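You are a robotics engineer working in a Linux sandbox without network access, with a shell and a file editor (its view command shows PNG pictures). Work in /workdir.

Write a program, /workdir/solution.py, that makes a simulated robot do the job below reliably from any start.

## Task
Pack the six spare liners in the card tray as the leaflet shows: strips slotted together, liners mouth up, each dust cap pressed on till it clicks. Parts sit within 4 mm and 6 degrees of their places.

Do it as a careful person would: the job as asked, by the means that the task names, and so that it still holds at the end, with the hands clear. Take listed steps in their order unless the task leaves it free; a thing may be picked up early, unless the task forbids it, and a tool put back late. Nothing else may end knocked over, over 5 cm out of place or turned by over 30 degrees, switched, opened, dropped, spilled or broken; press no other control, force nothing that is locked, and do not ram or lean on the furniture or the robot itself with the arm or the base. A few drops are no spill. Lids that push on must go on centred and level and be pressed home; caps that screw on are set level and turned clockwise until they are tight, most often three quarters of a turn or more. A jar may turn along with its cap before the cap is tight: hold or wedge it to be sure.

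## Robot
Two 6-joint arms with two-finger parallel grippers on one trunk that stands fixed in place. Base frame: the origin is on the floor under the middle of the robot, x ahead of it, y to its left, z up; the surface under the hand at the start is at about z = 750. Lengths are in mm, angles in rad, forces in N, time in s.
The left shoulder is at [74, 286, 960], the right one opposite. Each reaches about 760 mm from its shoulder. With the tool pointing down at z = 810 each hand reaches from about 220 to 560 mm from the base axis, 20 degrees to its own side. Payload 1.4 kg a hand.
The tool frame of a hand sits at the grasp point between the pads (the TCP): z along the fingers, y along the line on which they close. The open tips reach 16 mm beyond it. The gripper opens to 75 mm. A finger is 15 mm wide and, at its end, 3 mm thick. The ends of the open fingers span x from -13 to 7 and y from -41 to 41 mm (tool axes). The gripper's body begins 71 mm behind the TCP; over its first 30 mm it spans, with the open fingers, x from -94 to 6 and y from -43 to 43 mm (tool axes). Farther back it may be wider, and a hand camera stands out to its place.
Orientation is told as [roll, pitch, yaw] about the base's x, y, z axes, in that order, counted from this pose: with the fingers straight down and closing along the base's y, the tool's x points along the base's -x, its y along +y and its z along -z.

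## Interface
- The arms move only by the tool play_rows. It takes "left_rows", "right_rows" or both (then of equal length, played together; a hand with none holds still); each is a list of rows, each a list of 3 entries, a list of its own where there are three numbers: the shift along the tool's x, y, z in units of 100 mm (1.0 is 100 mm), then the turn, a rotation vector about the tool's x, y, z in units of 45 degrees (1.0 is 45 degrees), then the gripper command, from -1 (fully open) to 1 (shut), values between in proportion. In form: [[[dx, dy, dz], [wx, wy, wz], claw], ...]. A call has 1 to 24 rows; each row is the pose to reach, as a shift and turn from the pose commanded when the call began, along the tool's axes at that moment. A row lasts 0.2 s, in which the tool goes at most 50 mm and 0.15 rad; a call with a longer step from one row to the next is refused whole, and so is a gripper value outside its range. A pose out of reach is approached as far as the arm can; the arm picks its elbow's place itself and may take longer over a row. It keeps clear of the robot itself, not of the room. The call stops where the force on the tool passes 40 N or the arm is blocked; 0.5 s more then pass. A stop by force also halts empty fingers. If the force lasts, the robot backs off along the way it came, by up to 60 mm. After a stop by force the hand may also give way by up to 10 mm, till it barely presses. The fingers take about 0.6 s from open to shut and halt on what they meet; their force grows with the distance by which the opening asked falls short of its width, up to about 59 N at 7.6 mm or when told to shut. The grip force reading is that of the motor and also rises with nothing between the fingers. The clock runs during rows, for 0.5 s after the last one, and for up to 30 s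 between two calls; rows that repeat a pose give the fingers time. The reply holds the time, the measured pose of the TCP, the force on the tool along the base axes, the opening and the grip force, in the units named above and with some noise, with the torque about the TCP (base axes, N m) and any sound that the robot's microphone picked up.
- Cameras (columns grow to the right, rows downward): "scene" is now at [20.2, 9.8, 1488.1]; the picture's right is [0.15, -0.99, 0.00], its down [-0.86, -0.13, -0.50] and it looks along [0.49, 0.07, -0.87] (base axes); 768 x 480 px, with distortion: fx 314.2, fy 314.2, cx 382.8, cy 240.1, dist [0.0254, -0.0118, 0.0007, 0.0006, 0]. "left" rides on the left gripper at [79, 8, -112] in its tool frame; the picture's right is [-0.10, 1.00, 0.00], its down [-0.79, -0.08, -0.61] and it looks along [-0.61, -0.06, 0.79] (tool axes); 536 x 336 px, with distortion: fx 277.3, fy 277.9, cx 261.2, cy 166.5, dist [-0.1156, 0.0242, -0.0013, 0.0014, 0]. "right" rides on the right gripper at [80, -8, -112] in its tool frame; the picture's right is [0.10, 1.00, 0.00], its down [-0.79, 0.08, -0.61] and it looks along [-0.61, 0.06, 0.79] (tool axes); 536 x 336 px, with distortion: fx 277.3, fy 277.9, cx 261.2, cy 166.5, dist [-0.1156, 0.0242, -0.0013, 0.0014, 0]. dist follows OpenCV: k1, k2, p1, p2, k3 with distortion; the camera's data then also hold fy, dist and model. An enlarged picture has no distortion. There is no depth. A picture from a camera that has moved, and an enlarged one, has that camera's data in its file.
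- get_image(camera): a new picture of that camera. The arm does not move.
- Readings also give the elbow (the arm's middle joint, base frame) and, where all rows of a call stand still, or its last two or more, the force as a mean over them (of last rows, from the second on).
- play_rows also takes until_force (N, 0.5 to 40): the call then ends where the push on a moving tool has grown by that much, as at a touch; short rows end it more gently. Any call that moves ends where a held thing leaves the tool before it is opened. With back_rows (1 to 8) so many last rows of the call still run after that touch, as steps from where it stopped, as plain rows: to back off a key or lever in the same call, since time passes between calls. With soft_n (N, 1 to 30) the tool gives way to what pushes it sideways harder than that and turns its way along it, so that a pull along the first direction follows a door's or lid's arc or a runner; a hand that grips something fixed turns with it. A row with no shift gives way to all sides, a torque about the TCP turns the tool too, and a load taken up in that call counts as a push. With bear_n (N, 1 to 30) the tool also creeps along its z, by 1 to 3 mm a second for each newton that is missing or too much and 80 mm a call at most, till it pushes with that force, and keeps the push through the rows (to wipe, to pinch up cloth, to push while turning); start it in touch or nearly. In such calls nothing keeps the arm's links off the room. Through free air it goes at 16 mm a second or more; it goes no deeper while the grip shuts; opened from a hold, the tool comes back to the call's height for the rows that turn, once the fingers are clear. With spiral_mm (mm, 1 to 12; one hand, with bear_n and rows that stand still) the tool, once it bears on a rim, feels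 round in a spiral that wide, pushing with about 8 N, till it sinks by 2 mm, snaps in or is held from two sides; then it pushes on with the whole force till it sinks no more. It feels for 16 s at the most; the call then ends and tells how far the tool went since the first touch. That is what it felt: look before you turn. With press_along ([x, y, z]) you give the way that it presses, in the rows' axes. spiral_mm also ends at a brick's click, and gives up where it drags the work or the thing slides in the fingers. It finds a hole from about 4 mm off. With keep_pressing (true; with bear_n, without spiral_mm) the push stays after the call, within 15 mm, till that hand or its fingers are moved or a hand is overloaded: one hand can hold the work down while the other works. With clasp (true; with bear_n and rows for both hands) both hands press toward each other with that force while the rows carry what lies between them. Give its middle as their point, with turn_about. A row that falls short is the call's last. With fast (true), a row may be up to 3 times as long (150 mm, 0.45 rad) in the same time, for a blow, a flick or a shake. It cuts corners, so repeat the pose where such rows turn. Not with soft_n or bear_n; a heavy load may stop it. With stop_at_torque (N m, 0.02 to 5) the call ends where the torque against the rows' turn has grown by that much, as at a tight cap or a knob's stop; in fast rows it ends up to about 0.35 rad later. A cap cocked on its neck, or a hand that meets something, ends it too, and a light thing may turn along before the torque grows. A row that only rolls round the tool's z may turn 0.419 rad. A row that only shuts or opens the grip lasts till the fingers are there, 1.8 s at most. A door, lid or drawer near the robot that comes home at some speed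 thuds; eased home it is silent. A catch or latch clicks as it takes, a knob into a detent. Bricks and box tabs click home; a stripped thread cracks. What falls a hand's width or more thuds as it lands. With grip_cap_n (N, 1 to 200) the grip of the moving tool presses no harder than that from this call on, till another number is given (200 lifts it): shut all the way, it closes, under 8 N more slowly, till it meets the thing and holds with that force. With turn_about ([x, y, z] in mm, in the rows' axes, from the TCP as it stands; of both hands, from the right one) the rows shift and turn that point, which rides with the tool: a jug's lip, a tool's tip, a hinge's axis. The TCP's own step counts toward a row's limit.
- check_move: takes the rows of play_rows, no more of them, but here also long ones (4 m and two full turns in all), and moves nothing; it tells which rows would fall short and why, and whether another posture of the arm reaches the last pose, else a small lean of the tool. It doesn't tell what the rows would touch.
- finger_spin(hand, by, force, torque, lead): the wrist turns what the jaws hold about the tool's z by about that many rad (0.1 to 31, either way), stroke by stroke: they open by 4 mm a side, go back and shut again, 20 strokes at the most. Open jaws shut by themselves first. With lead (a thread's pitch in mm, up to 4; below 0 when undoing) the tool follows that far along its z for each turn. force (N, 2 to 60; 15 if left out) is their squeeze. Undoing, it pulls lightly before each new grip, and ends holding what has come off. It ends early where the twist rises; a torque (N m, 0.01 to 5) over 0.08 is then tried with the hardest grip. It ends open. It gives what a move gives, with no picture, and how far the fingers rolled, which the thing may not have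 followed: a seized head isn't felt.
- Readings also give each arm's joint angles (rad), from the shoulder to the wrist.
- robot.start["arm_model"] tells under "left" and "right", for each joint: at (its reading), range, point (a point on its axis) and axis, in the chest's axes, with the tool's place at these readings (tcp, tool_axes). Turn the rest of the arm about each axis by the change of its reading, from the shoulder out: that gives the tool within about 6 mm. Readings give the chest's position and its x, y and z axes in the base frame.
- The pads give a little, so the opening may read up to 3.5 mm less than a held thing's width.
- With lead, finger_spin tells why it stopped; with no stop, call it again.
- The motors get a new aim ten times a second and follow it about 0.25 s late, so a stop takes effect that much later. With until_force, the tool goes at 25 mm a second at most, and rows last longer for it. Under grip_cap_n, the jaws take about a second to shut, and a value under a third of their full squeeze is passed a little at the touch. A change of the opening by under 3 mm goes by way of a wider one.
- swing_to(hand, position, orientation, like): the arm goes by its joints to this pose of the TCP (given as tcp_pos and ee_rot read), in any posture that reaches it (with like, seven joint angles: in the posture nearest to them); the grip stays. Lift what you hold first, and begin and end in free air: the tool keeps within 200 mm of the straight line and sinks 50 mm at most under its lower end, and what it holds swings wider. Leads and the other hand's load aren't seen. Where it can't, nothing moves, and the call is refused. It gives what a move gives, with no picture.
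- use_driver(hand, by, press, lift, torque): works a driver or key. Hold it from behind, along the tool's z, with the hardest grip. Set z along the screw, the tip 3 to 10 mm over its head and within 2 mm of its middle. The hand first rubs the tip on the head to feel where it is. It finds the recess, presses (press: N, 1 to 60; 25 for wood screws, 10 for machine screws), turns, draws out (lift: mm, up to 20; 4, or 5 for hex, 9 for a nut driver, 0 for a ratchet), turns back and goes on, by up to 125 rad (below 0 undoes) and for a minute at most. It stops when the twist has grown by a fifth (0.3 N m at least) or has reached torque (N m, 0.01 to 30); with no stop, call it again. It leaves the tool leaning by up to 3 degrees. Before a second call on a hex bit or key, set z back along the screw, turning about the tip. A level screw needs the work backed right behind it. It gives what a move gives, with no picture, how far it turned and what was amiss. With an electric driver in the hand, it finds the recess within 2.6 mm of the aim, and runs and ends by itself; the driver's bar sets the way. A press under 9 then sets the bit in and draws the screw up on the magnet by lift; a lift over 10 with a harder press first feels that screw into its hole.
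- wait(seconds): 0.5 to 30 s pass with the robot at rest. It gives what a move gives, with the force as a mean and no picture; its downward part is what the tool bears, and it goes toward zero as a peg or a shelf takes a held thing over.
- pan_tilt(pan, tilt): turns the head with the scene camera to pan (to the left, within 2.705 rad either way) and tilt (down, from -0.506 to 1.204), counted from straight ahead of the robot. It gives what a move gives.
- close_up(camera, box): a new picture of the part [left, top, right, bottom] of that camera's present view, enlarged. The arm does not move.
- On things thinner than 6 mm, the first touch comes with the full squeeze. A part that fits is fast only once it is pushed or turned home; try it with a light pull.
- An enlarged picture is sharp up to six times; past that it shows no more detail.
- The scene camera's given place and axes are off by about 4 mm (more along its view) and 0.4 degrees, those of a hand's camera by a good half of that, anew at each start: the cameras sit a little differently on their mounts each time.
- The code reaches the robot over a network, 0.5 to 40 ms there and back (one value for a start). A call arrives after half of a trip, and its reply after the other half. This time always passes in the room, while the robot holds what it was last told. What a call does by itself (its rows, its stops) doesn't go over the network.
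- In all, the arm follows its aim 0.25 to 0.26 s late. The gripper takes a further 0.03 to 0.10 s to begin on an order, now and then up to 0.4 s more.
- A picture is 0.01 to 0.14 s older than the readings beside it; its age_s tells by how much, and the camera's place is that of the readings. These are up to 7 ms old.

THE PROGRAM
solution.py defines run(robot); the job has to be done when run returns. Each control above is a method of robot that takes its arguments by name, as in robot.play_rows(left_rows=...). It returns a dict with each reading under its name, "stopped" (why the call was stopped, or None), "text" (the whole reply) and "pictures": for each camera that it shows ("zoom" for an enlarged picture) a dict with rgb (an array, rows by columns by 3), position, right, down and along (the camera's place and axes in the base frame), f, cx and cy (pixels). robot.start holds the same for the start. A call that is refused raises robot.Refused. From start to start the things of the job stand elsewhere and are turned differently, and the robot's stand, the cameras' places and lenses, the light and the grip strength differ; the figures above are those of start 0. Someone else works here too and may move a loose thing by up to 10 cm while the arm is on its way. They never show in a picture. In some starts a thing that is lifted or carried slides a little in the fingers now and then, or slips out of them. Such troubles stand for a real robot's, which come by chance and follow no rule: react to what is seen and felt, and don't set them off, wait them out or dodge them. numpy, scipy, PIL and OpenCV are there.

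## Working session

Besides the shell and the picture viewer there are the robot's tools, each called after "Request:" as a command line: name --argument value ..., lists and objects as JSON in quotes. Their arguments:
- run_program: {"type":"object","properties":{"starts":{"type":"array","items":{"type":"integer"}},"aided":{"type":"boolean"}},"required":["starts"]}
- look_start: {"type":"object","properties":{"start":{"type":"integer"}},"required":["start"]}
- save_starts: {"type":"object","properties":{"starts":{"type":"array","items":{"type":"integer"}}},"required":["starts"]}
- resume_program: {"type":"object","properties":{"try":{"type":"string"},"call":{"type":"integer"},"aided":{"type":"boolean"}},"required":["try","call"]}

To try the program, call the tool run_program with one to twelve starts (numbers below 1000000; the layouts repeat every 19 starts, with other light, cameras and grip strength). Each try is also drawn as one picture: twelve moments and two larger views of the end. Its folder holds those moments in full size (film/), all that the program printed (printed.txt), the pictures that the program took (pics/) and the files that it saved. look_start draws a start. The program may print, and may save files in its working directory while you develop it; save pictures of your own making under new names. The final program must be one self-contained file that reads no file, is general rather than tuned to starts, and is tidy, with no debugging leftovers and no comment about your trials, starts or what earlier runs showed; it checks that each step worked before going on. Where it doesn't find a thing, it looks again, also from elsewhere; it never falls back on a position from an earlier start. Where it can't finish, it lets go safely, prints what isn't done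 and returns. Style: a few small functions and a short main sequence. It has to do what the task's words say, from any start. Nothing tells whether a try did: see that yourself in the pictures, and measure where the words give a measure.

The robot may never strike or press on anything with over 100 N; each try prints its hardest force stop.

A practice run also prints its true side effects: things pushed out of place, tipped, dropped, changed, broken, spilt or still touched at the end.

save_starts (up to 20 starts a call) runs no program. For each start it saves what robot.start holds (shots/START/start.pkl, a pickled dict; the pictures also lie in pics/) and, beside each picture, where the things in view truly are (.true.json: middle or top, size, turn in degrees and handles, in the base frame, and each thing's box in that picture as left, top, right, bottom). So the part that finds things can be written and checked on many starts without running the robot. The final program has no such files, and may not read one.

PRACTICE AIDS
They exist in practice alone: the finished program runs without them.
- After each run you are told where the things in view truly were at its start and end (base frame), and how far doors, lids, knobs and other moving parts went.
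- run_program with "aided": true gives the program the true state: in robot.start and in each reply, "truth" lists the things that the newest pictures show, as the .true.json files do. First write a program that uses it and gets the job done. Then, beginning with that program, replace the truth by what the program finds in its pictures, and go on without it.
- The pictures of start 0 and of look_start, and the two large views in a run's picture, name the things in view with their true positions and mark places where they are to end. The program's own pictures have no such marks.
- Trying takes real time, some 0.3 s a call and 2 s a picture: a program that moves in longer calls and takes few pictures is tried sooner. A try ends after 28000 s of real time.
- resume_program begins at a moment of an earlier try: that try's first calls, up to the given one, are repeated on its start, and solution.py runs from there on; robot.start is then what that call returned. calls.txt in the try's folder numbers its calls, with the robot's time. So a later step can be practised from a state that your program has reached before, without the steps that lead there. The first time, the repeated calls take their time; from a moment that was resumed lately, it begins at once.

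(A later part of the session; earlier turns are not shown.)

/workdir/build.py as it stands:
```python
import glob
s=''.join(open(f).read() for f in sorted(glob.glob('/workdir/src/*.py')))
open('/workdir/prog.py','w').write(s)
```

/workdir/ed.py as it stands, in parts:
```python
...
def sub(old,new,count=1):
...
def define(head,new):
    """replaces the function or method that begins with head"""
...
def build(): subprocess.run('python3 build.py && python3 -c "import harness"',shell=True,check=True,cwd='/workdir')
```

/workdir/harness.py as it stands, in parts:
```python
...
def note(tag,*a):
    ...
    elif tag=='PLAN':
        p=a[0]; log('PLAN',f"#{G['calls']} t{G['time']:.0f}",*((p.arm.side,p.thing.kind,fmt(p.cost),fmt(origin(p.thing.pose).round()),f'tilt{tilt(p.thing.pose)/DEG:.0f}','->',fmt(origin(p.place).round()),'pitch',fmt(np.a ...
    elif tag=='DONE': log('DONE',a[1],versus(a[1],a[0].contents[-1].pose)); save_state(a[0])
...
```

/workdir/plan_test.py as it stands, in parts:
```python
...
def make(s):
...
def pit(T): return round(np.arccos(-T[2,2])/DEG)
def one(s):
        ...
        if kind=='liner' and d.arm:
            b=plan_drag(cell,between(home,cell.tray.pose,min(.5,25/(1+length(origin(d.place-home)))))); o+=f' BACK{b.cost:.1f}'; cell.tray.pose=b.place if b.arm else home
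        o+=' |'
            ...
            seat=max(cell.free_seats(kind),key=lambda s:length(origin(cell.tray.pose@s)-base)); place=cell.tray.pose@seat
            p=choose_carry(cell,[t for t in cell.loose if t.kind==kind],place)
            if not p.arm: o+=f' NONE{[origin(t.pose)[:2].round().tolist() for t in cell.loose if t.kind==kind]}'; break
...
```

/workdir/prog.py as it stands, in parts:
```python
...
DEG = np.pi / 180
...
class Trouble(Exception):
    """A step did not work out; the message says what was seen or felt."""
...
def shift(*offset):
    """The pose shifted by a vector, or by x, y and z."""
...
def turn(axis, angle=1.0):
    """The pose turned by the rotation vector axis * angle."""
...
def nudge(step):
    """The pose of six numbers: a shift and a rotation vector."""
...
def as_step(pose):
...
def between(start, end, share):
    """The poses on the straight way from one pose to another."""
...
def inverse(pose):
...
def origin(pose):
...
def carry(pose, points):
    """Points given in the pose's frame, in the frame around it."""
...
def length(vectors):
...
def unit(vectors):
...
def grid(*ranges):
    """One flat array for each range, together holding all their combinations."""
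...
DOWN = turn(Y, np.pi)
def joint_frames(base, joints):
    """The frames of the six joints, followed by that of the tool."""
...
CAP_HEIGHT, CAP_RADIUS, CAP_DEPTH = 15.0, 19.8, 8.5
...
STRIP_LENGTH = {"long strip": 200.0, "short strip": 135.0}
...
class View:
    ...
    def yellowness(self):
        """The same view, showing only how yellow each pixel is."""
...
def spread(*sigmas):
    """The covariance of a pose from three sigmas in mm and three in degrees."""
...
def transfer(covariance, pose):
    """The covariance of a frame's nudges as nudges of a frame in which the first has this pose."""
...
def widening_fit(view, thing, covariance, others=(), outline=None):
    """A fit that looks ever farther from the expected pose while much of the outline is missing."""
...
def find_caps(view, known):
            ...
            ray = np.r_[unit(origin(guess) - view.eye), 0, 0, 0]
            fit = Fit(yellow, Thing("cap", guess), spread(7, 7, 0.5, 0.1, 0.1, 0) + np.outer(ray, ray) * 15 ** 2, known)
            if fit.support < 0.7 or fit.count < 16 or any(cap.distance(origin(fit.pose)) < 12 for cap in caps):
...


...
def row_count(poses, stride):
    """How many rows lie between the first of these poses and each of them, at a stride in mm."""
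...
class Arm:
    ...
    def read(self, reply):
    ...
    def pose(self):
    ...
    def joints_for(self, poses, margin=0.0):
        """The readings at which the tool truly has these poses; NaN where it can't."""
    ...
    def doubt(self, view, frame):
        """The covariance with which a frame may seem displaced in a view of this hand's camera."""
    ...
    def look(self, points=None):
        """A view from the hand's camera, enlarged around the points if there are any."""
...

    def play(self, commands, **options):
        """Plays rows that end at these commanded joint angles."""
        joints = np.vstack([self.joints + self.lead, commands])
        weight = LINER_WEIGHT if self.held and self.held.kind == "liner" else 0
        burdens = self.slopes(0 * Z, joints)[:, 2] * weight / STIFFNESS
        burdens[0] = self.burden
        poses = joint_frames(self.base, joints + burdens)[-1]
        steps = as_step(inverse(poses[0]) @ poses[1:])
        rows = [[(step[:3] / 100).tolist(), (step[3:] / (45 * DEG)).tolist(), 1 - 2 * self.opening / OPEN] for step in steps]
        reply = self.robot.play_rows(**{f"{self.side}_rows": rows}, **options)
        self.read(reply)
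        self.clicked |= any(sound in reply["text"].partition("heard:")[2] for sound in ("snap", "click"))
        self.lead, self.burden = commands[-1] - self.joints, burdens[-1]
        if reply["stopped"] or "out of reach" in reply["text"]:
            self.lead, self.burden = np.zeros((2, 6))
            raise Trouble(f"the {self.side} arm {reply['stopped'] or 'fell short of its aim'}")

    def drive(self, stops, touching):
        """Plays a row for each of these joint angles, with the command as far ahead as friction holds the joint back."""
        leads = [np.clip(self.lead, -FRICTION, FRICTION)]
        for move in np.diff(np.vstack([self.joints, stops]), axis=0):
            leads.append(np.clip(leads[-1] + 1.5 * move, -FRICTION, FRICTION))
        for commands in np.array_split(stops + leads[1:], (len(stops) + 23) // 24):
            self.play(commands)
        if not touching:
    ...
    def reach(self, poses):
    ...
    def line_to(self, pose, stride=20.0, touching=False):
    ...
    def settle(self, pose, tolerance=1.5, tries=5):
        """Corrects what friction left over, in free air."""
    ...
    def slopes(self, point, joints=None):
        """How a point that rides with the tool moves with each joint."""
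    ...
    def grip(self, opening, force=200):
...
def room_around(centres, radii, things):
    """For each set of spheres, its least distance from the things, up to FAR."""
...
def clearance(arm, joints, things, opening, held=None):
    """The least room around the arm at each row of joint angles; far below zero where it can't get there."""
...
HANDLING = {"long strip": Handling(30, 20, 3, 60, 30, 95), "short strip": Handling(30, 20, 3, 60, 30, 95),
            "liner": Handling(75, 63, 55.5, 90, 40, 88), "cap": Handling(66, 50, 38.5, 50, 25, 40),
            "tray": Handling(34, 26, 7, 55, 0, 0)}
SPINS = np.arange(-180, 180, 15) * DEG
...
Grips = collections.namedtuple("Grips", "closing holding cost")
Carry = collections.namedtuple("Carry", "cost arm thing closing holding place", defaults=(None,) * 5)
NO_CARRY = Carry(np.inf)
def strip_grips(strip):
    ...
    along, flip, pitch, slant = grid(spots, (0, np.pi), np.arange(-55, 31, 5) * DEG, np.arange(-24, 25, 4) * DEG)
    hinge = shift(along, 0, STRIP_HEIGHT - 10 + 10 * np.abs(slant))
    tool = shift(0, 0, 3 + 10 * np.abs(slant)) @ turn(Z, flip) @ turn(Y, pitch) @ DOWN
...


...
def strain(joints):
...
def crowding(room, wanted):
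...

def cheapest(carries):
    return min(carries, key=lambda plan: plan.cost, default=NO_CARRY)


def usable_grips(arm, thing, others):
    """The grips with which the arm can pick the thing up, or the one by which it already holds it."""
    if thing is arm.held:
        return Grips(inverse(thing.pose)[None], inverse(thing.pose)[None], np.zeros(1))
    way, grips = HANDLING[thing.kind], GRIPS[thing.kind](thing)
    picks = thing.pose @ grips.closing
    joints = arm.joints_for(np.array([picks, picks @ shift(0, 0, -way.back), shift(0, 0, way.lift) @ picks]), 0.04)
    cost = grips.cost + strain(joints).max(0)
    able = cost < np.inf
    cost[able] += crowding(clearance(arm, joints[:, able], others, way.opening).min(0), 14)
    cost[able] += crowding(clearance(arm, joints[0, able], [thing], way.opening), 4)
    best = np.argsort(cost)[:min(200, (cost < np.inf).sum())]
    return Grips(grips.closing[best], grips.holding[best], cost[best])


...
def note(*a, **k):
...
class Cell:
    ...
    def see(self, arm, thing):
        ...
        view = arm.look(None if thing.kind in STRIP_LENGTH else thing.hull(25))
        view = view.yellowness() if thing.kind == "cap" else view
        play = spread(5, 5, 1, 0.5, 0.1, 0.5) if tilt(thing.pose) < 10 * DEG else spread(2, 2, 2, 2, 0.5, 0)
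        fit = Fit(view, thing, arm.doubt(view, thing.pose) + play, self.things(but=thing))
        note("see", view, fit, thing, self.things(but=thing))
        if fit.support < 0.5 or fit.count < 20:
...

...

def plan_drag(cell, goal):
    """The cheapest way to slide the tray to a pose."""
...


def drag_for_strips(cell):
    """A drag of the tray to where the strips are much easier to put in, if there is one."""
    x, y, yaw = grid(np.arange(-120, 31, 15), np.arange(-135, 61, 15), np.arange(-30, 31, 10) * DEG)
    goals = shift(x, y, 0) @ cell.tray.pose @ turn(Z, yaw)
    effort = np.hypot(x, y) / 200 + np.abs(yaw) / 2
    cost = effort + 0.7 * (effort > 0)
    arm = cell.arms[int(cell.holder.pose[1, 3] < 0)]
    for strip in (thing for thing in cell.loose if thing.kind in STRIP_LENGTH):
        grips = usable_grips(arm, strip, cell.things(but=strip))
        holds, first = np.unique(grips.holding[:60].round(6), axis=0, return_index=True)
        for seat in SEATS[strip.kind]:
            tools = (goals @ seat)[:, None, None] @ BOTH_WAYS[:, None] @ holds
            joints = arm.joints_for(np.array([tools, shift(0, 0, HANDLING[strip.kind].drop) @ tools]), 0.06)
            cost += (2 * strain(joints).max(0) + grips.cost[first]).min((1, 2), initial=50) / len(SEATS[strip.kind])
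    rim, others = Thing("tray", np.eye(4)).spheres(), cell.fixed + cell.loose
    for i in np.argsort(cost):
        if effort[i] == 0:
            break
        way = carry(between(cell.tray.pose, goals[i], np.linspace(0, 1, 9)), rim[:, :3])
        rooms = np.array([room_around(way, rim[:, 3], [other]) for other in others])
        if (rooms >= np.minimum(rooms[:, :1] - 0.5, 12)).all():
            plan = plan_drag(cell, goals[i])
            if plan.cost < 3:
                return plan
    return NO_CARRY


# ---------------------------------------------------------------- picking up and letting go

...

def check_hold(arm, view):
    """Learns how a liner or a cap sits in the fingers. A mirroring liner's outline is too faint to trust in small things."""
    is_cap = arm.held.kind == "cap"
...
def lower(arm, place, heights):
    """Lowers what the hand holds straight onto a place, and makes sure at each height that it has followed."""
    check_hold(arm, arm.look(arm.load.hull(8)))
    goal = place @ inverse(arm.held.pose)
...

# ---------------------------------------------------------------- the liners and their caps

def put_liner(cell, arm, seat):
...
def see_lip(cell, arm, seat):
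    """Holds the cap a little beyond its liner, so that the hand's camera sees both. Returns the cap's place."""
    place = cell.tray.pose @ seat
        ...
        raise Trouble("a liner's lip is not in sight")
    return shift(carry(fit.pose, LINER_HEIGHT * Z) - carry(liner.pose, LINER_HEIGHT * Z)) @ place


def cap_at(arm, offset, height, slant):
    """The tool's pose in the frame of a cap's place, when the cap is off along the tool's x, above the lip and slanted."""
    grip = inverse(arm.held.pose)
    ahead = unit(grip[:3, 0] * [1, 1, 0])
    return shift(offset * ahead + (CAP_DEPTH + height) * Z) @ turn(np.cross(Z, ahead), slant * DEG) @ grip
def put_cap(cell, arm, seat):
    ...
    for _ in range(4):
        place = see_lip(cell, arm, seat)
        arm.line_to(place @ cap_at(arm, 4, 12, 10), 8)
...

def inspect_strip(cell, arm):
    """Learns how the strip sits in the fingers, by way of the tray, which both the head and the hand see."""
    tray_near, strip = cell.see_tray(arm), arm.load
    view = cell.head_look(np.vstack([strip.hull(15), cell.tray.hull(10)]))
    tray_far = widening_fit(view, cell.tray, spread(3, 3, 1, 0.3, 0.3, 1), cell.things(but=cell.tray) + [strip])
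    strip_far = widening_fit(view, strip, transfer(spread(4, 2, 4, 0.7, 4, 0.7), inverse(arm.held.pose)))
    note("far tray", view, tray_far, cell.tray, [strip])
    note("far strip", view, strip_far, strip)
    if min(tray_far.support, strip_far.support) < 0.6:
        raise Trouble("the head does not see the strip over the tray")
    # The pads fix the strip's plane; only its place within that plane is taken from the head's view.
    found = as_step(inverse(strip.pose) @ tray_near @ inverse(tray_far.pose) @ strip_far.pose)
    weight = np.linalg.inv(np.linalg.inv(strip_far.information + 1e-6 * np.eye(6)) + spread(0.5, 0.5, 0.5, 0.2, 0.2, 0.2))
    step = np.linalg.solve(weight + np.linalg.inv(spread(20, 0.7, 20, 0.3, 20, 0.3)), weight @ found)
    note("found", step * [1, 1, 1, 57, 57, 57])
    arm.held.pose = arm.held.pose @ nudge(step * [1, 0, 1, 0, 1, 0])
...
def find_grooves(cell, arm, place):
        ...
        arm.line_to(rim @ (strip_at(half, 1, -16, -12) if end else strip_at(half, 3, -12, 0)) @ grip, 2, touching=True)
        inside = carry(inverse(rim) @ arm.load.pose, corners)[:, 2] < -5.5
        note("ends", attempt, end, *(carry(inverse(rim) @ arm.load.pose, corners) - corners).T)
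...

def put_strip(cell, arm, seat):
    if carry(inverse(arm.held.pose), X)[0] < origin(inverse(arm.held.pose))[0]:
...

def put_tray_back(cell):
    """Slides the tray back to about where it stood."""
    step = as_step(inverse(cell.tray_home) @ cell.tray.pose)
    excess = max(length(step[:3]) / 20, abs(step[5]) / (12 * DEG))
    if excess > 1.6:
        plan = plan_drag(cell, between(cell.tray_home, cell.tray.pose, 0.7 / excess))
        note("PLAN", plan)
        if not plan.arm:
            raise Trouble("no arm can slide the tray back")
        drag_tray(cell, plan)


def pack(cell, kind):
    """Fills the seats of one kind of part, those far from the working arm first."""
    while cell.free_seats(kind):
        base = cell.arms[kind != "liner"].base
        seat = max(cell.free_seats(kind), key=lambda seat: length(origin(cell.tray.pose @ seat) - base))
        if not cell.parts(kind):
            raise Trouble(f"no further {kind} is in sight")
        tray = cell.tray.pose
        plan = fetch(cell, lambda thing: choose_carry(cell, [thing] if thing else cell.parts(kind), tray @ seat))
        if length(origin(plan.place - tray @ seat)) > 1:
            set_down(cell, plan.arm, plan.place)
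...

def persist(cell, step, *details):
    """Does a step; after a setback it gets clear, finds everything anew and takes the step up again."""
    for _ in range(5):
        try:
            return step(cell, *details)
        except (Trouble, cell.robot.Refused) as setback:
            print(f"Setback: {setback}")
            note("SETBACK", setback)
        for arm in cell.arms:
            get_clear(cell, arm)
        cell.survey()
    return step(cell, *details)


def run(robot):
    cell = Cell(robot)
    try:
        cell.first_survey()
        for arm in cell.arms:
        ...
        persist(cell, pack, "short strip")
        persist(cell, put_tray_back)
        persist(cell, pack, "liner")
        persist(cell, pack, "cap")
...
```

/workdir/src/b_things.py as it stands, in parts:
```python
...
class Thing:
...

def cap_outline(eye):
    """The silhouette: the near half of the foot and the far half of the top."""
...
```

```bash
cd /workdir && cat > t.py <<'E'
from ed import *
# ---- arm
define("def play(", '''
    def play(self, commands, **options):
        """Plays rows that end at these commanded joint angles."""
        first = np.array([self.joints + self.lead, commands[0]])
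        commands = np.vstack([np.linspace(*first, int(row_count(joint_frames(self.base, first)[-1], 44)[-1]) + 2)[1:-1], commands])
        for part in np.array_split(commands, (len(commands) + 23) // 24):
            self.send(part, options)

    def send(self, commands, options):
        joints = np.vstack([self.joints + self.lead, commands])
        weight = LINER_WEIGHT if self.held and self.held.kind == "liner" else 0
        burdens = self.slopes(0 * Z, joints)[:, 2] * weight / STIFFNESS
        burdens[0] = self.burden
        poses = joint_frames(self.base, joints + burdens)[-1]
        steps = as_step(inverse(poses[0]) @ poses[1:])
        rows = [[(step[:3] / 100).tolist(), (step[3:] / (45 * DEG)).tolist(), 1 - 2 * self.opening / OPEN] for step in steps]
        reply = self.robot.play_rows(**{f"{self.side}_rows": rows}, **options)
        self.read(reply)
        self.clicked |= any(sound in reply["text"].partition("heard:")[2] for sound in ("snap", "click"))
        self.lead, self.burden = commands[-1] - self.joints, burdens[-1]
        if reply["stopped"] or "out of reach" in reply["text"]:
            self.lead, self.burden = np.zeros((2, 6))
            raise Trouble(f"the {self.side} arm {reply['stopped'] or 'fell short of its aim'}")
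''')
# ---- caps
define("def cap_outline(", '''
def arcs(eye, bright_outside, count, *rows):
    """Parts of circles, each given by radius, height and the least and most that it faces the eye."""
    circles = [circle(radius, height, bright_outside, count) for radius, height, _, _ in rows]
    facing = unit(circles[0][:, :2]) @ unit(eye[:2])
    return np.vstack([edges[(facing >= least) & (facing <= most)] for edges, (_, _, least, most) in zip(circles, rows)])


def cap_silhouette(eye):
    return arcs(eye, -1, 72, (CAP_RADIUS, 0, 0.05, 1), (19.3, 14.3, -1, -0.15))


def cap_outline(eye):
    """The foot, the bevelled top and its sunken middle."""
    return arcs(eye, 0, 48, (CAP_RADIUS, 1.6, 0.1, 1), (19.3, 14, -1, 1), (18.3, 15, 0, 1), (14.8, 15, -1, 1), (14.6, 11, -1, -0.3))
''')
sub('np.outer(ray, ray) * 15 ** 2, known)','np.outer(ray, ray) * 15 ** 2, known, cap_silhouette)')
sub('''        view = view.yellowness() if thing.kind == "cap" else view
''','')
sub('''        fit = Fit(view, thing, arm.doubt(view, thing.pose) + play, self.things(but=thing))
''','''        covariance, others = arm.doubt(view, thing.pose) + play, self.things(but=thing)
        fit = Fit(view.yellowness(), thing, covariance, others, cap_silhouette) if thing.kind == "cap" else Fit(view, thing, covariance, others)
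''')
define("def check_hold(", '''
def seen_grip(arm, view):
    """The tool's pose in the frame of the liner or cap that it holds, as its camera sees it."""
    load = arm.load
    across = np.outer(*[inverse(arm.held.pose)[:3, 1]] * 2)
    slides = spread(1, 1, 1, 0.3, 0.3, 0) + np.kron(np.diag([9, 0]), np.eye(3) - across) + np.kron(np.diag([0, (4 * DEG) ** 2]), across)
    fit = Fit(view, load, transfer(slides, shift(0, 0, 0.6 * PROFILES[load.kind][-1, 0])))
    note("held", view, fit, load)
    if not still_holds(arm) or fit.support < 0.5:
        raise Trouble(f"the {load.kind} does not sit in the fingers as it did")
    return inverse(fit.pose) @ view.tool
''')
sub("    check_hold(arm, arm.look(arm.load.hull(8)))","    seen_grip(arm, arm.look(arm.load.hull(8)))")
sub("    check_hold(arm, view)\n","")
sub('''so that the hand's camera sees both. Returns the cap's place."""''','''so that the hand's camera sees both. Returns the cap's place and the grip."""''')
sub("carry(liner.pose, LINER_HEIGHT * Z)) @ place\n","carry(liner.pose, LINER_HEIGHT * Z)) @ place, seen_grip(arm, view)\n")
sub('''def cap_at(arm, offset''','''def cap_at(grip, offset''')
sub('''    grip = inverse(arm.held.pose)
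    ahead = unit''','''    ahead = unit''')
sub("cap_at(arm,","cap_at(grip,",4)
sub("place = see_lip(","place, grip = see_lip(")
# ---- strips
sub("hinge = shift(along, 0, STRIP_HEIGHT - 10 + 10 * np.abs(slant))","hinge = shift(along, 0, STRIP_HEIGHT - 16 + 27 * np.abs(slant))")
define("def inspect_strip(", '''
def inspect_strip(cell, arm):
    """Learns how the strip sits in the fingers by way of the tray, which both the head and the hand see. False if it can't."""
    tray_near, strip = cell.see_tray(arm), arm.load
    view = cell.head_look(np.vstack([strip.hull(15), cell.tray.hull(10)]))
    tray_far = widening_fit(view, cell.tray, spread(3, 3, 1, 0.3, 0.3, 1), cell.things(but=cell.tray) + [strip])
    expected = Thing(strip.kind, tray_far.pose @ inverse(tray_near) @ strip.pose)
    slides = transfer(spread(4, 0.7, 4, 0.5, 4, 0.4), shift(origin(inverse(arm.held.pose))))
    strip_far = widening_fit(view, expected, slides, cell.things())
    note("far strip", view, strip_far, expected, cell.things())
    seen = min(tray_far.support, strip_far.support) > 0.6 and strip_far.count > 25
    if seen:
        arm.held.pose = arm.held.pose @ nudge(as_step(inverse(expected.pose) @ strip_far.pose) * [1, 0, 1, 0, 1, 0])
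    return seen
''')
sub("[:, 2] < -5.5","[:, 2] < (-8, -5.5)")
define("def put_strip(", '''
def strip_height(arm, place):
    """How far the held strip's higher end is above a place."""
    return carry(inverse(place) @ arm.load.pose, np.array([X, -X]) * STRIP_LENGTH[arm.held.kind] / 2)[:, 2].max()


def sink_strip(cell, arm, seat):
    """Lowers the strip along its grooves. Where it seems to lag it may have slid in the fingers, so the head looks."""
    for height in (22, 5, -5, -6, -8):
        place = cell.see_tray(arm) @ seat
        arm.line_to(place @ shift(0, 0, height) @ inverse(arm.held.pose), 4, touching=True)
        note("down", height, strip_height(arm, place), arm.force)
        if strip_height(arm, place) > height + 9:
            inspect_strip(cell, arm)
        if height < 0 and strip_height(arm, place) < 4.5:
            return
        if strip_height(arm, place) > height + 18:
            break
    raise Trouble(f"the {arm.held.kind} does not go down to the floor")


def put_strip(cell, arm, seat):
    if carry(inverse(arm.held.pose), X)[0] < origin(inverse(arm.held.pose))[0]:
        seat, arm.held.pose = seat @ BOTH_WAYS[1], arm.held.pose @ BOTH_WAYS[1]
    show_strip(cell, arm, seat)
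    if not inspect_strip(cell, arm):
        raise Trouble("the head does not see the strip over the tray")
    cell.travel(arm, arm.reach(cell.tray.pose @ seat @ shift(0, 0, 85) @ inverse(arm.held.pose)))
    find_grooves(cell, arm, seat)
    sink_strip(cell, arm, seat)
''')
sub("np.arange(-30, 31, 10) * DEG)\n    goals","np.arange(-60, 61, 10) * DEG)\n    goals")
build()
E
python3 t.py; cat > t.py <<'E'
from plan_test import *
for s in (9,12,4):
    cell=make(s); d=drag_for_strips(cell)
    if d.arm: cell.tray.pose=d.place
    cell.loose=[t for t in cell.loose if t.kind!='long strip']; cell.packed=[Thing('long strip',SEATS['long strip'][0])]
    for seat in SEATS['short strip']:
      for t in cell.parts('short strip'):
        o=f'{s} {origin(cell.tray.pose@seat).round()} {t.pose[0,3]}'
        for name,ot in (('all',cell.things(but=t)),('nolong',[x for x in cell.things(but=t) if x.kind!='long strip']),('noliner',[x for x in cell.things(but=t) if x.kind!='liner']),('none',[])):
            p=direct_carry(cell,t,cell.tray.pose@seat,ot); o+=f' | {name} {p.cost:.1f} {p.arm and (p.arm.side[0],pit(p.holding))}'
        print(o)
E
python3 t.py
```

```text
9 [371. 170. 753.] 420.0 | all 4.3 ('l', 20) | nolong 4.3 ('l', 20) | noliner 1.1 ('l', 30) | none 1.1 ('l', 30)
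9 [371. 170. 753.] 465.0 | all 5.7 ('l', 20) | nolong 5.7 ('l', 20) | noliner 3.5 ('l', 30) | none 1.7 ('r', 50)
9 [371. 106. 753.] 420.0 | all 0.8 ('r', 20) | nolong 0.8 ('r', 20) | noliner 0.8 ('r', 20) | none 0.8 ('r', 20)
9 [371. 106. 753.] 465.0 | all 0.8 ('r', 20) | nolong 0.8 ('r', 20) | noliner 0.8 ('r', 20) | none 0.8 ('r', 20)
12 [484.  58. 753.] 520.0 | all inf None | nolong inf None | noliner 1.0 ('r', 35) | none 1.0 ('r', 35)
12 [484.  58. 753.] 565.0 | all 5.9 ('r', 40) | nolong 5.9 ('r', 40) | noliner 2.2 ('r', 30) | none 2.2 ('r', 30)
12 [474.  -6. 753.] 520.0 | all 0.8 ('r', 25) | nolong 0.8 ('r', 20) | noliner 0.8 ('r', 25) | none 0.8 ('r', 20)
12 [474.  -6. 753.] 565.0 | all 1.7 ('r', 20) | nolong 1.6 ('r', 20) | noliner 1.7 ('r', 20) | none 1.6 ('r', 20)
4 [513.  37. 753.] 570.0 | all 1.6 ('r', 40) | nolong 1.6 ('r', 40) | noliner 1.6 ('r', 40) | none 1.6 ('r', 40)
4 [513.  37. 753.] 615.0 | all 3.8 ('r', 40) | nolong 3.8 ('r', 40) | noliner 3.8 ('r', 40) | none 3.8 ('r', 40)
4 [449.  41. 753.] 570.0 | all 1.6 ('r', 40) | nolong 1.6 ('r', 45) | noliner 1.6 ('r', 40) | none 1.6 ('r', 45)
4 [449.  41. 753.] 615.0 | all 3.7 ('r', 35) | nolong 3.7 ('r', 35) | noliner 3.7 ('r', 35) | none 3.7 ('r', 35)
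```

```bash
cd /workdir && cat > t.py <<'E'
from ed import *
sub('''def cheapest(carries):''','''def awkwardness(arm, stages, others, opening, wanted):
    """The cost of each way through these stages of tool poses, from the joints' strain and the lack of room."""
    joints = arm.joints_for(np.array(stages), 0.04)
    cost = strain(joints).max(0)
    able = cost < np.inf
    cost[able] += crowding(clearance(arm, joints[:, able], others, opening).min(0), wanted)
    return cost


def slides_freely(thing, goal, others):
    """Whether a thing can slide to a pose without coming close, or closer, to any other."""
    spheres = Thing(thing.kind, np.eye(4)).spheres()
    way = carry(between(thing.pose, goal, np.linspace(0, 1, 9)), spheres[:, :3])
    rooms = np.array([room_around(way, spheres[:, 3], [other]) for other in others])
    return (rooms >= np.minimum(rooms[:, :1] - 0.5, 12)).all()


def cheapest(carries):''')
define("def usable_grips(", '''
def usable_grips(arm, thing, others):
    """The grips with which the arm can pick the thing up, or the one by which it already holds it."""
    if thing is arm.held:
        return Grips(inverse(thing.pose)[None], inverse(thing.pose)[None], np.zeros(1))
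    way, grips = HANDLING[thing.kind], GRIPS[thing.kind](thing)
    picks = thing.pose @ grips.closing
    cost = grips.cost + awkwardness(arm, [picks, picks @ shift(0, 0, -way.back), shift(0, 0, way.lift) @ picks], others, way.opening, 14)
    able = cost < np.inf
    cost[able] += crowding(clearance(arm, arm.joints_for(picks)[able], [thing], way.opening), 4)
    best = np.argsort(cost)[:min(200, (cost < np.inf).sum())]
    return Grips(grips.closing[best], grips.holding[best], cost[best])
''')
define("def plan_drag(", '''
def pick_cost(cell, thing, others):
    return min(usable_grips(arm, thing, others).cost.min(initial=np.inf) for arm in cell.arms)


def plan_slide(cell, cap):
    """The cheapest way to draw a cap, with the shut fingertips in its sunken middle, to where it is easy to grip."""
    others = cell.things(but=cap)
    goals = [shift(carry(turn(Z, bearing), distance * X)) @ cap.pose for bearing in SPINS[::2] for distance in (40, 75, 110)]
    goals = [goal for goal in goals if slides_freely(cap, goal, others)]
    onward = [pick_cost(cell, Thing("cap", goal), others) + length(origin(goal - cap.pose)) / 400 for goal in goals]
    spin, pitch, roll = grid(SPINS, np.arange(-65, 1, 5) * DEG, np.arange(-90, 91, 30) * DEG)
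    touches = shift(0, 0, CAP_HEIGHT) @ turn(Z, spin) @ turn(Y, pitch) @ DOWN @ turn(Z, roll) @ shift(0, 0, -15)
    plans = []
    for arm in cell.arms:
        starts = cap.pose @ touches
        cost = pitch ** 2 + awkwardness(arm, [starts, starts @ shift(0, 0, -HANDLING["cap"].back)], others, 0, 20)
        best = np.argsort(cost)[:20]
        for goal, goal_cost in zip(goals, onward):
            way = between(cap.pose, goal, [0.3, 0.6, 1.1])[:, None] @ touches[best]
            total = goal_cost + cost[best] + awkwardness(arm, way, others, 0, 20)
            plans.append(Carry(total.min(), arm, cap, touches[best[total.argmin()]], None, goal))
    return cheapest(plans)


def plan_drag(cell, goal):
    """The cheapest way to slide the tray to a pose."""
    plans, way = [], HANDLING["tray"]
    for arm in cell.arms:
        grips = usable_grips(arm, cell.tray, cell.things(but=cell.tray))
        for grip, cost in zip(grips.closing[:60], grips.cost):
            stages = np.vstack([between(cell.tray.pose, goal, np.linspace(0.2, 1, 5)) @ grip, [goal @ grip @ shift(0, 0, -way.back)]])
            cost += awkwardness(arm, stages[:, None], cell.fixed + cell.loose, way.release, 20)[0]
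            plans.append(Carry(cost, arm, cell.tray, grip, grip, goal))
    return cheapest(plans)
''')
define("def drag_for_strips(", '''
def drag_for_strips(cell):
    """A drag of the tray to where the strips are much easier to put in, if there is one."""
    x, y, yaw = grid(np.arange(-120, 41, 20), np.arange(-140, 61, 20), np.arange(-60, 61, 12) * DEG)
    goals = shift(x, y, 0) @ cell.tray.pose @ turn(Z, yaw)
    effort = np.hypot(x, y) / 200 + np.abs(yaw) / 2
    arm = cell.arms[int(cell.holder.pose[1, 3] < 0)]
    jobs = [(strip, seat) for kind in STRIP_LENGTH for strip in cell.parts(kind) for seat in cell.free_seats(kind)]
    reach = np.zeros(len(goals))
    for strip, seat in jobs:
        grips = usable_grips(arm, strip, cell.things(but=strip))
        tools = (goals @ seat)[:, None, None] @ BOTH_WAYS[:, None] @ grips.holding[:40]
        joints = arm.joints_for(np.array([tools, shift(0, 0, HANDLING[strip.kind].drop) @ tools]), 0.06)
        reach += (strain(joints).max(0) + grips.cost[:40]).min((1, 2), initial=50) / len(SEATS[strip.kind])
    least = effort + 0.7 * (effort > 0) + 2 * reach
    best = NO_CARRY
    for i in itertools.islice((i for i in np.argsort(least) if slides_freely(cell.tray, goals[i], cell.fixed + cell.loose)), 60):
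        if least[i] > best.cost - 0.2:
            break
        cost = least[i] - reach[i]
        for strip, seat in jobs:
            others = [thing for thing in cell.fixed + cell.loose if thing is not strip] + [Thing("tray", goals[i])]
            cost += plan_carry(arm, strip, others, goals[i] @ seat @ BOTH_WAYS).cost / len(SEATS[strip.kind])
        if cost < best.cost:
            plan = plan_drag(cell, goals[i]) if effort[i] else Carry(0)
            best = cheapest([best, plan._replace(cost=cost + plan.cost / 2)])
    return best
''')
sub('''# ---------------------------------------------------------------- the liners and their caps
''','''def slide_cap(cell, plan):
    arm, cap = plan.arm, plan.thing
    arm.opening = 0
    cell.travel(arm, arm.reach(cap.pose @ plan.closing @ shift(0, 0, -HANDLING["cap"].back)))
    touch, move = cell.see(arm, cap) @ plan.closing, origin(plan.place - cap.pose)
    arm.line_to(shift(14 * Z) @ touch, 7)
    arm.settle(shift(12 * Z) @ touch, 3)
    arm.line_to(shift(-6 * Z) @ touch, 3, touching=True)
    note("touch", origin(arm.pose - touch), arm.force)
    arm.line_to(shift(move + 8 * unit(move) - 6 * Z) @ touch, 5, touching=True)
    note("slid", origin(arm.pose - touch), arm.force)
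    cap.pose = plan.place
    arm.line_to(shift(20 * Z) @ arm.pose @ shift(0, 0, -20), 7, touching=True)


# ---------------------------------------------------------------- the liners and their caps
''')
define("def put_tray_back(", '''
def put_tray_back(cell):
    """Slides the tray back to about where it stood, if it is far off."""
    step = as_step(inverse(cell.tray_home) @ cell.tray.pose)
    excess = max(length(step[:3]) / 28, abs(step[5]) / (16 * DEG))
    if excess > 1 and not any(arm.held for arm in cell.arms):
        goals = between(cell.tray_home, cell.tray.pose, np.array([0.3, 0.8]) / excess)
        plan = cheapest(plan_drag(cell, goal) for goal in goals[:1])
        note("PLAN", plan)
        if plan.arm:
            drag_tray(cell, plan)


def free_a_cap(cell):
    """Where all caps that are left are hard to grip, draws one out into the open."""
    caps = cell.parts("cap")
    if caps[0] in cell.loose and min(pick_cost(cell, cap, cell.things(but=cap)) for cap in caps) > 1.2:
        plan = cheapest(plan_slide(cell, cap) for cap in caps)
        note("PLAN", plan)
        if plan.arm:
            slide_cap(cell, plan)
''')
sub('''        tray = cell.tray.pose
        plan = fetch''','''        if kind == "liner":
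            put_tray_back(cell)
        if kind == "cap":
            free_a_cap(cell)
        tray = cell.tray.pose
        plan = fetch''')
sub("        persist(cell, put_tray_back)\n","")
define("def persist(", '''
def persist(cell, step, *details):
    """Does a step; after a setback it gets clear, looks anew and takes the step up again, as long as there is progress."""
    setbacks = collections.Counter()
    while True:
        try:
            if setbacks:
                for arm in cell.arms:
                    get_clear(cell, arm)
                cell.track_tray() if any(arm.held for arm in cell.arms) else cell.survey()
            return step(cell, *details)
        except (Trouble, cell.robot.Refused) as setback:
            note("SETBACK", setback)
            setbacks[len(cell.packed)] += 1
            if setbacks[len(cell.packed)] > 5:
                raise
            print(f"Setback: {setback}")
''')
build()
s=open('harness.py').read().replace("(p.place@p.holding)","(p.place@(p.closing if p.holding is None else p.holding))"); open('harness.py','w').write(s)
s=open('plan_test.py').read().replace("            p=choose_carry(","""            caps=cell.parts('cap')
            if kind=='cap' and min(pick_cost(cell, cap, cell.things(but=cap)) for cap in caps) > 1.2:
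                p=cheapest(plan_slide(cell,c) for c in caps); o+=f' SLIDE{p.cost:.1f}'
                if p.arm: o+=f'{p.arm.side[0]}/{pit(p.closing)}{origin(p.place-p.thing.pose)[:2].astype(int).tolist()}'; p.thing.pose=p.place
            p=choose_carry(""").replace("min(.5,25/(1+length(origin(d.place-home))))",".15"); open('plan_test.py','w').write(s)
E
python3 t.py; time python3 plan_test.py 1 2 4 6 8 9 12 14 15 16 18 | sed 's/| l[^|]*|/|/'
```

```text
1: DRAGl11.3[-40, -60]-0 | r2.8/35 | r1.0/35 r1.3/35 BACK0.0 | l0.0/15 l0.0/10 l0.5/35 r0.5/35 r0.5/35 SLIDE5.4l/30[20, 34] l1.7/35 29s
2: DRAGl11.2[-60, -60]12 | r2.8/40 | r0.8/30 r1.3/35 BACK0.1 | l0.3/30 l0.0/15 l0.5/35 r0.7/35 r0.7/35 r0.7/40 31s
4: DRAGl22.7[-60, 0]-12 | r5.5/35 | r1.6/40 r3.7/35 BACK0.0 | l0.3/30 l0.5/35 l0.2/25 r0.3/30 r0.2/25 SLIDE3.1l/50[-55, 95] l0.5/35 16s
6: DRAGl5.3[-20, 0]-12 | r0.7/20 | r0.8/25 r0.8/20 BACK0.0 | l0.4/15 r0.3/30 r0.1/20 r0.0/15 r0.0/10 SLIDE0.7r/30[-75, 0] r0.2/25 29s
8: | r2.6/25 | r0.8/25 r1.4/35 | r0.3/30 r0.1/20 r0.1/20 r0.0/10 r0.2/25 SLIDE1.3r/35[-34, -20] r0.8/35 27s
9: DRAGl5.3[20, -20]24 | r0.4/40 | l0.2/40 l0.3/30 l0.3/30 l0.3/30 l0.2/30 l0.2/30 | l0.0/10 l0.0/15 l0.0/15 r0.2/25 r0.2/25 l0.3/30 58s
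12: DRAGl10.9[-20, -40]0 | r2.6/20 | r0.8/25 r1.6/20 BACK0.0 | l0.1/20 r0.3/30 r0.3/30 r0.1/20 r0.1/20 r0.0/10 33s
14: DRAGl11.0[-20, -20]-12 | r2.9/35 | r0.8/25 r1.3/35 BACK0.0 | l0.1/20 l0.2/25 r0.4/30 r0.2/25 l0.8/25 SLIDE1.7r/45[-55, -95] r0.7/40 25s
15: DRAGl4.8[-40, -20]12 | r0.4/30 | r0.8/25 r0.8/25 BACK0.0 | l0.0/10 l0.0/10 l0.0/15 r0.3/30 r0.2/25 SLIDE0.7r/35[-55, -95] r0.1/20 34s
16: | r0.7/15 | r0.8/20 r0.8/20 | r0.1/20 r0.0/15 r0.0/10 r0.0/10 r0.3/5 SLIDE0.1r/5[-34, -20] r0.0/10 30s
18: DRAGl11.8[-60, -20]48 | r2.8/35 | r0.9/30 r1.4/35 BACK0.0 | l0.3/30 l0.1/15 l0.2/25 l0.5/35 r0.2/25 r0.2/25 36s
real	3m6.710s
user	5m44.048s
sys	0m6.650s
```

Request:
run_program --starts '[1,4,10,14]' --aided true

```text
start 1: the program ran to its end; ended at 243 s after 111 calls; force stops 0; side effects: lt long is still touched; picture: runs/031_start1/film.png
truly, at the start (base frame, mm): brown card tray middle [491.0, 127.0, 777.0], turned -94.0 degrees; long card strip middle [610.0, -170.0, 789.0], turned -90.0 degrees; short card strip middle [520.0, -170.0, 789.0], turned -90.0 degrees; short card strip middle [565.0, -170.0, 789.0], turned -90.0 degrees; spare glass liner middle [334.0, 475.0, 812.0], turned -110.0 degrees; spare glass liner middle [350.0, 207.0, 812.0], turned 101.0 degrees; spare glass liner middle [625.0, 174.0, 812.0], turned 31.0 degrees; spare glass liner middle [481.0, 581.0, 812.0], turned 33.0 degrees; spare glass liner middle [681.0, 335.0, 812.0], turned -14.0 degrees; spare glass liner middle [383.0, 329.0, 812.0], turned -143.0 degrees; yellow dust cap middle [556.0, -36.0, 758.0], turned 6.0 degrees; yellow dust cap middle [350.0, 115.0, 758.0], turned 0.0 degrees; yellow dust cap middle [438.0, -349.0, 758.0],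 turned 0.0 degrees; yellow dust cap middle [617.0, 94.0, 758.0], turned 173.0 degrees; yellow dust cap middle [332.0, -188.0, 758.0], turned -33.0 degrees; yellow dust cap middle [351.0, -62.0, 758.0], turned -65.0 degrees
truly, at the end (base frame, mm): brown card tray middle [452.0, 73.0, 777.0], turned -93.0 degrees; long card strip middle [458.0, 77.0, 909.0], turned -103.0 degrees; short card strip middle [520.0, -170.0, 789.0], turned -90.0 degrees; short card strip middle [563.0, -170.0, 789.0], turned -90.0 degrees; spare glass liner middle [334.0, 475.0, 812.0], turned -110.0 degrees; spare glass liner middle [350.0, 207.0, 812.0], turned 101.0 degrees; spare glass liner middle [625.0, 174.0, 812.0], turned 31.0 degrees; spare glass liner middle [481.0, 581.0, 812.0], turned 33.0 degrees; spare glass liner middle [681.0, 335.0, 812.0], turned -14.0 degrees; spare glass liner middle [383.0, 329.0, 812.0], turned -143.0 degrees; yellow dust cap middle [556.0, -36.0, 758.0], turned 6.0 degrees; yellow dust cap middle [350.0, 115.0, 758.0], turned 0.0 degrees; yellow dust cap middle [438.0, -349.0, 758.0], turned 0.0 degrees; yellow dust cap middle [617.0, 94.0, 758.0], turned 173.0 degrees; yellow dust cap middle [332.0, -188.0, 758.0], turned -33.0 degrees; yellow dust cap middle [351.0, -62.0, 758.0], turned -65.0 degrees
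Setback: a pose is out of the right arm's reach
Setback: no arm can carry the next part
Setback: no arm can carry the next part
Setback: no arm can carry the next part
Setback: no arm can carry the next part
Giving up: no arm can carry the next part

start 4: the program ran to its end; ended at 1432 s after 712 calls; force stops 1, the hardest at 40 N; side effects: none; picture: runs/031_start4/film.png
truly, at the start (base frame, mm): brown card tray middle [511.0, 54.0, 777.0], turned 7.0 degrees; long card strip middle [660.0, -120.0, 789.0], turned -90.0 degrees; short card strip middle [570.0, -120.0, 789.0], turned -90.0 degrees; short card strip middle [615.0, -120.0, 789.0], turned -90.0 degrees; spare glass liner middle [399.0, 220.0, 812.0], turned -1.0 degrees; spare glass liner middle [394.0, 302.0, 812.0], turned -82.0 degrees; spare glass liner middle [534.0, 358.0, 818.0], turned -90.0 degrees; spare glass liner middle [717.0, 403.0, 812.0], turned -147.0 degrees; spare glass liner middle [654.0, 239.0, 812.0], turned -110.0 degrees; spare glass liner middle [431.0, 389.0, 812.0], turned -74.0 degrees; yellow dust cap middle [703.0, 87.0, 758.0], turned 85.0 degrees; yellow dust cap middle [451.0, -90.0, 758.0], turned -95.0 degrees; yellow dust cap middle [469.0, -309.0, 758.0], turned 165.0 degrees; yellow dust cap middle [522.0, 186.0, 758.0], turned 142.0 degrees; yellow dust cap middle [425.0, -155.0, 758.0], turned -155.0 degrees; yellow dust cap middle [546.0, -247.0, 758.0], turned 80.0 degrees
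truly, at the end (base frame, mm): brown card tray middle [498.0, 52.0, 777.0], turned 8.0 degrees; long card strip middle [498.0, 52.0, 787.0], turned -172.0 degrees; short card strip middle [530.0, 57.0, 787.0], turned -82.0 degrees; short card strip middle [466.0, 48.0, 787.0], turned -82.0 degrees; spare glass liner middle [441.0, 14.0, 816.0], turned -98.0 degrees; spare glass liner middle [427.0, 76.0, 816.0], turned -89.0 degrees; spare glass liner middle [556.0, 94.0, 816.0], turned -129.0 degrees; spare glass liner middle [503.0, 17.0, 816.0], turned 162.0 degrees; spare glass liner middle [564.0, 28.0, 816.0], turned -149.0 degrees; spare glass liner middle [491.0, 87.0, 816.0], turned -127.0 degrees; yellow dust cap middle [704.0, 86.0, 758.0], turned 85.0 degrees; yellow dust cap middle [564.0, 28.0, 877.0], turned -132.0 degrees; yellow dust cap middle [503.0, 17.0, 877.0], turned 143.0 degrees; yellow dust cap middle [491.0, 87.0, 877.0], turned 134.0 degrees; yellow dust cap middle [556.0, 94.0, 877.0], turned -135.0 degrees; yellow dust cap middle [427.0, 76.0, 877.0], turned 147.0 degrees
Setback: the tray is not where it was
Setback: the long strip does not find its grooves
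Setback: the right arm stopped in row 7 (right hand): the force on the tool passed its limit at 40 N (the readings are from after the stop); the commanded pose is now the measured one
Setback: a cap is not where it was
Setback: a cap is not where it was
Setback: a cap is not where it was
Setback: a cap is not where it was
Setback: a cap is not where it was
Giving up: a cap is not where it was

start 10: the program ran to its end; ended at 1761 s after 864 calls; force stops 1, the hardest at 40 N; side effects: none; picture: runs/031_start10/film.png
truly, at the start (base frame, mm): brown card tray middle [383.0, 145.0, 777.0], turned -178.0 degrees; long card strip middle [560.0, -120.0, 789.0], turned -90.0 degrees; short card strip middle [470.0, -120.0, 789.0], turned -90.0 degrees; short card strip middle [515.0, -120.0, 789.0], turned -90.0 degrees; spare glass liner middle [386.0, 609.0, 812.0], turned -11.0 degrees; spare glass liner middle [289.0, 367.0, 812.0], turned 179.0 degrees; spare glass liner middle [432.0, 250.0, 809.0], turned 111.0 degrees; spare glass liner middle [585.0, 508.0, 813.0], turned -158.0 degrees; spare glass liner middle [322.0, 493.0, 812.0], turned 42.0 degrees; spare glass liner middle [550.0, 216.0, 779.0], turned -164.0 degrees; yellow dust cap middle [334.0, 277.0, 758.0], turned -95.0 degrees; yellow dust cap middle [372.0, -22.0, 758.0], turned 82.0 degrees; yellow dust cap middle [441.0, -4.0, 758.0], turned 150.0 degrees; yellow dust cap middle [529.0, 83.0, 758.0], turned 93.0 degrees; yellow dust cap middle [349.0, -163.0, 758.0], turned -143.0 degrees; yellow dust cap middle [343.0, -259.0, 758.0], turned -143.0 degrees
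truly, at the end (base frame, mm): brown card tray middle [416.0, 193.0, 777.0], turned -179.0 degrees; long card strip middle [416.0, 194.0, 787.0], turned -179.0 degrees; short card strip middle [448.0, 194.0, 787.0], turned -89.0 degrees; short card strip middle [384.0, 193.0, 787.0], turned -89.0 degrees; spare glass liner middle [480.0, 228.0, 816.0], turned -36.0 degrees; spare glass liner middle [353.0, 160.0, 816.0], turned 47.0 degrees; spare glass liner middle [413.0, 223.0, 816.0], turned 129.0 degrees; spare glass liner middle [479.0, 160.0, 816.0], turned 158.0 degrees; spare glass liner middle [415.0, 164.0, 816.0], turned -47.0 degrees; spare glass liner middle [351.0, 225.0, 816.0], turned -47.0 degrees; yellow dust cap middle [415.0, 164.0, 877.0], turned -122.0 degrees; yellow dust cap middle [480.0, 228.0, 877.0], turned -95.0 degrees; yellow dust cap middle [413.0, 223.0, 877.0], turned -31.0 degrees; yellow dust cap middle [351.0, 225.0, 877.0], turned -85.0 degrees; yellow dust cap middle [479.0, 160.0, 877.0], turned -53.0 degrees; yellow dust cap middle [353.0, 160.0, 877.0], turned -142.0 degrees
Setback: the long strip does not find its grooves
Setback: the liner does not go down to its place
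Setback: the liner does not go down to its place
Setback: the left arm stopped in row 8 (left hand): the force on the tool passed its limit at 40 N (the readings are from after the stop); the commanded pose is now the measured one
Setback: a liner's lip is not in sight
Setback: a liner's lip is not in sight
Setback: a liner's lip is not in sight
Setback: a liner's lip is not in sight
Setback: a cap does not click on
The tray is packed.

start 14: the program ran to its end; ended at 1231 s after 611 calls; force stops 0; side effects: none; picture: runs/031_start14/film.png
truly, at the start (base frame, mm): brown card tray middle [453.0, 74.0, 777.0], turned -174.0 degrees; long card strip middle [610.0, -120.0, 789.0], turned -90.0 degrees; short card strip middle [520.0, -120.0, 789.0], turned -90.0 degrees; short card strip middle [565.0, -120.0, 789.0], turned -90.0 degrees; spare glass liner middle [439.0, 212.0, 812.0], turned 9.0 degrees; spare glass liner middle [354.0, 314.0, 812.0], turned -36.0 degrees; spare glass liner middle [383.0, 441.0, 812.0], turned -91.0 degrees; spare glass liner middle [531.0, 219.0, 812.0], turned 121.0 degrees; spare glass liner middle [632.0, 543.0, 813.0], turned -137.0 degrees; yellow dust cap middle [613.0, 134.0, 758.0], turned -63.0 degrees; yellow dust cap middle [328.0, -90.0, 758.0], turned 137.0 degrees; yellow dust cap middle [545.0, -236.0, 758.0], turned 116.0 degrees; yellow dust cap middle [739.0, -128.0, 758.0], turned 147.0 degrees; yellow dust cap middle [370.0, -176.0, 758.0], turned 120.0 degrees; yellow dust cap middle [449.0, -225.0, 758.0], turned 125.0 degrees; small red jug middle [381.0, -789.0, 842.0], turned -70.0 degrees
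truly, at the end (base frame, mm): brown card tray middle [434.0, 65.0, 777.0], turned 177.0 degrees; long card strip middle [433.0, 65.0, 787.0], turned 177.0 degrees; short card strip middle [466.0, 63.0, 787.0], turned -93.0 degrees; short card strip middle [401.0, 67.0, 787.0], turned -93.0 degrees; spare glass liner middle [497.0, 31.0, 816.0], turned 4.0 degrees; spare glass liner middle [434.0, 97.0, 816.0], turned 51.0 degrees; spare glass liner middle [368.0, 98.0, 816.0], turned -145.0 degrees; spare glass liner middle [366.0, 38.0, 816.0], turned 116.0 degrees; spare glass liner middle [498.0, 96.0, 816.0], turned 76.0 degrees; spare glass liner middle [429.0, 35.0, 816.0], turned 151.0 degrees; yellow dust cap middle [434.0, 97.0, 877.0], turned -67.0 degrees; yellow dust cap middle [498.0, 96.0, 877.0], turned -93.0 degrees; yellow dust cap middle [429.0, 35.0, 877.0], turned -143.0 degrees; yellow dust cap middle [751.0, -128.0, 758.0], turned 147.0 degrees; yellow dust cap middle [497.0, 31.0, 877.0], turned 132.0 degrees; yellow dust cap middle [368.0, 98.0, 877.0], turned 92.0 degrees
Setback: a cap is not where it was
Setback: a cap is not where it was
Setback: a cap is not where it was
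Setback: a cap is not where it was
Setback: a cap is not where it was
Giving up: a cap is not where it was
```

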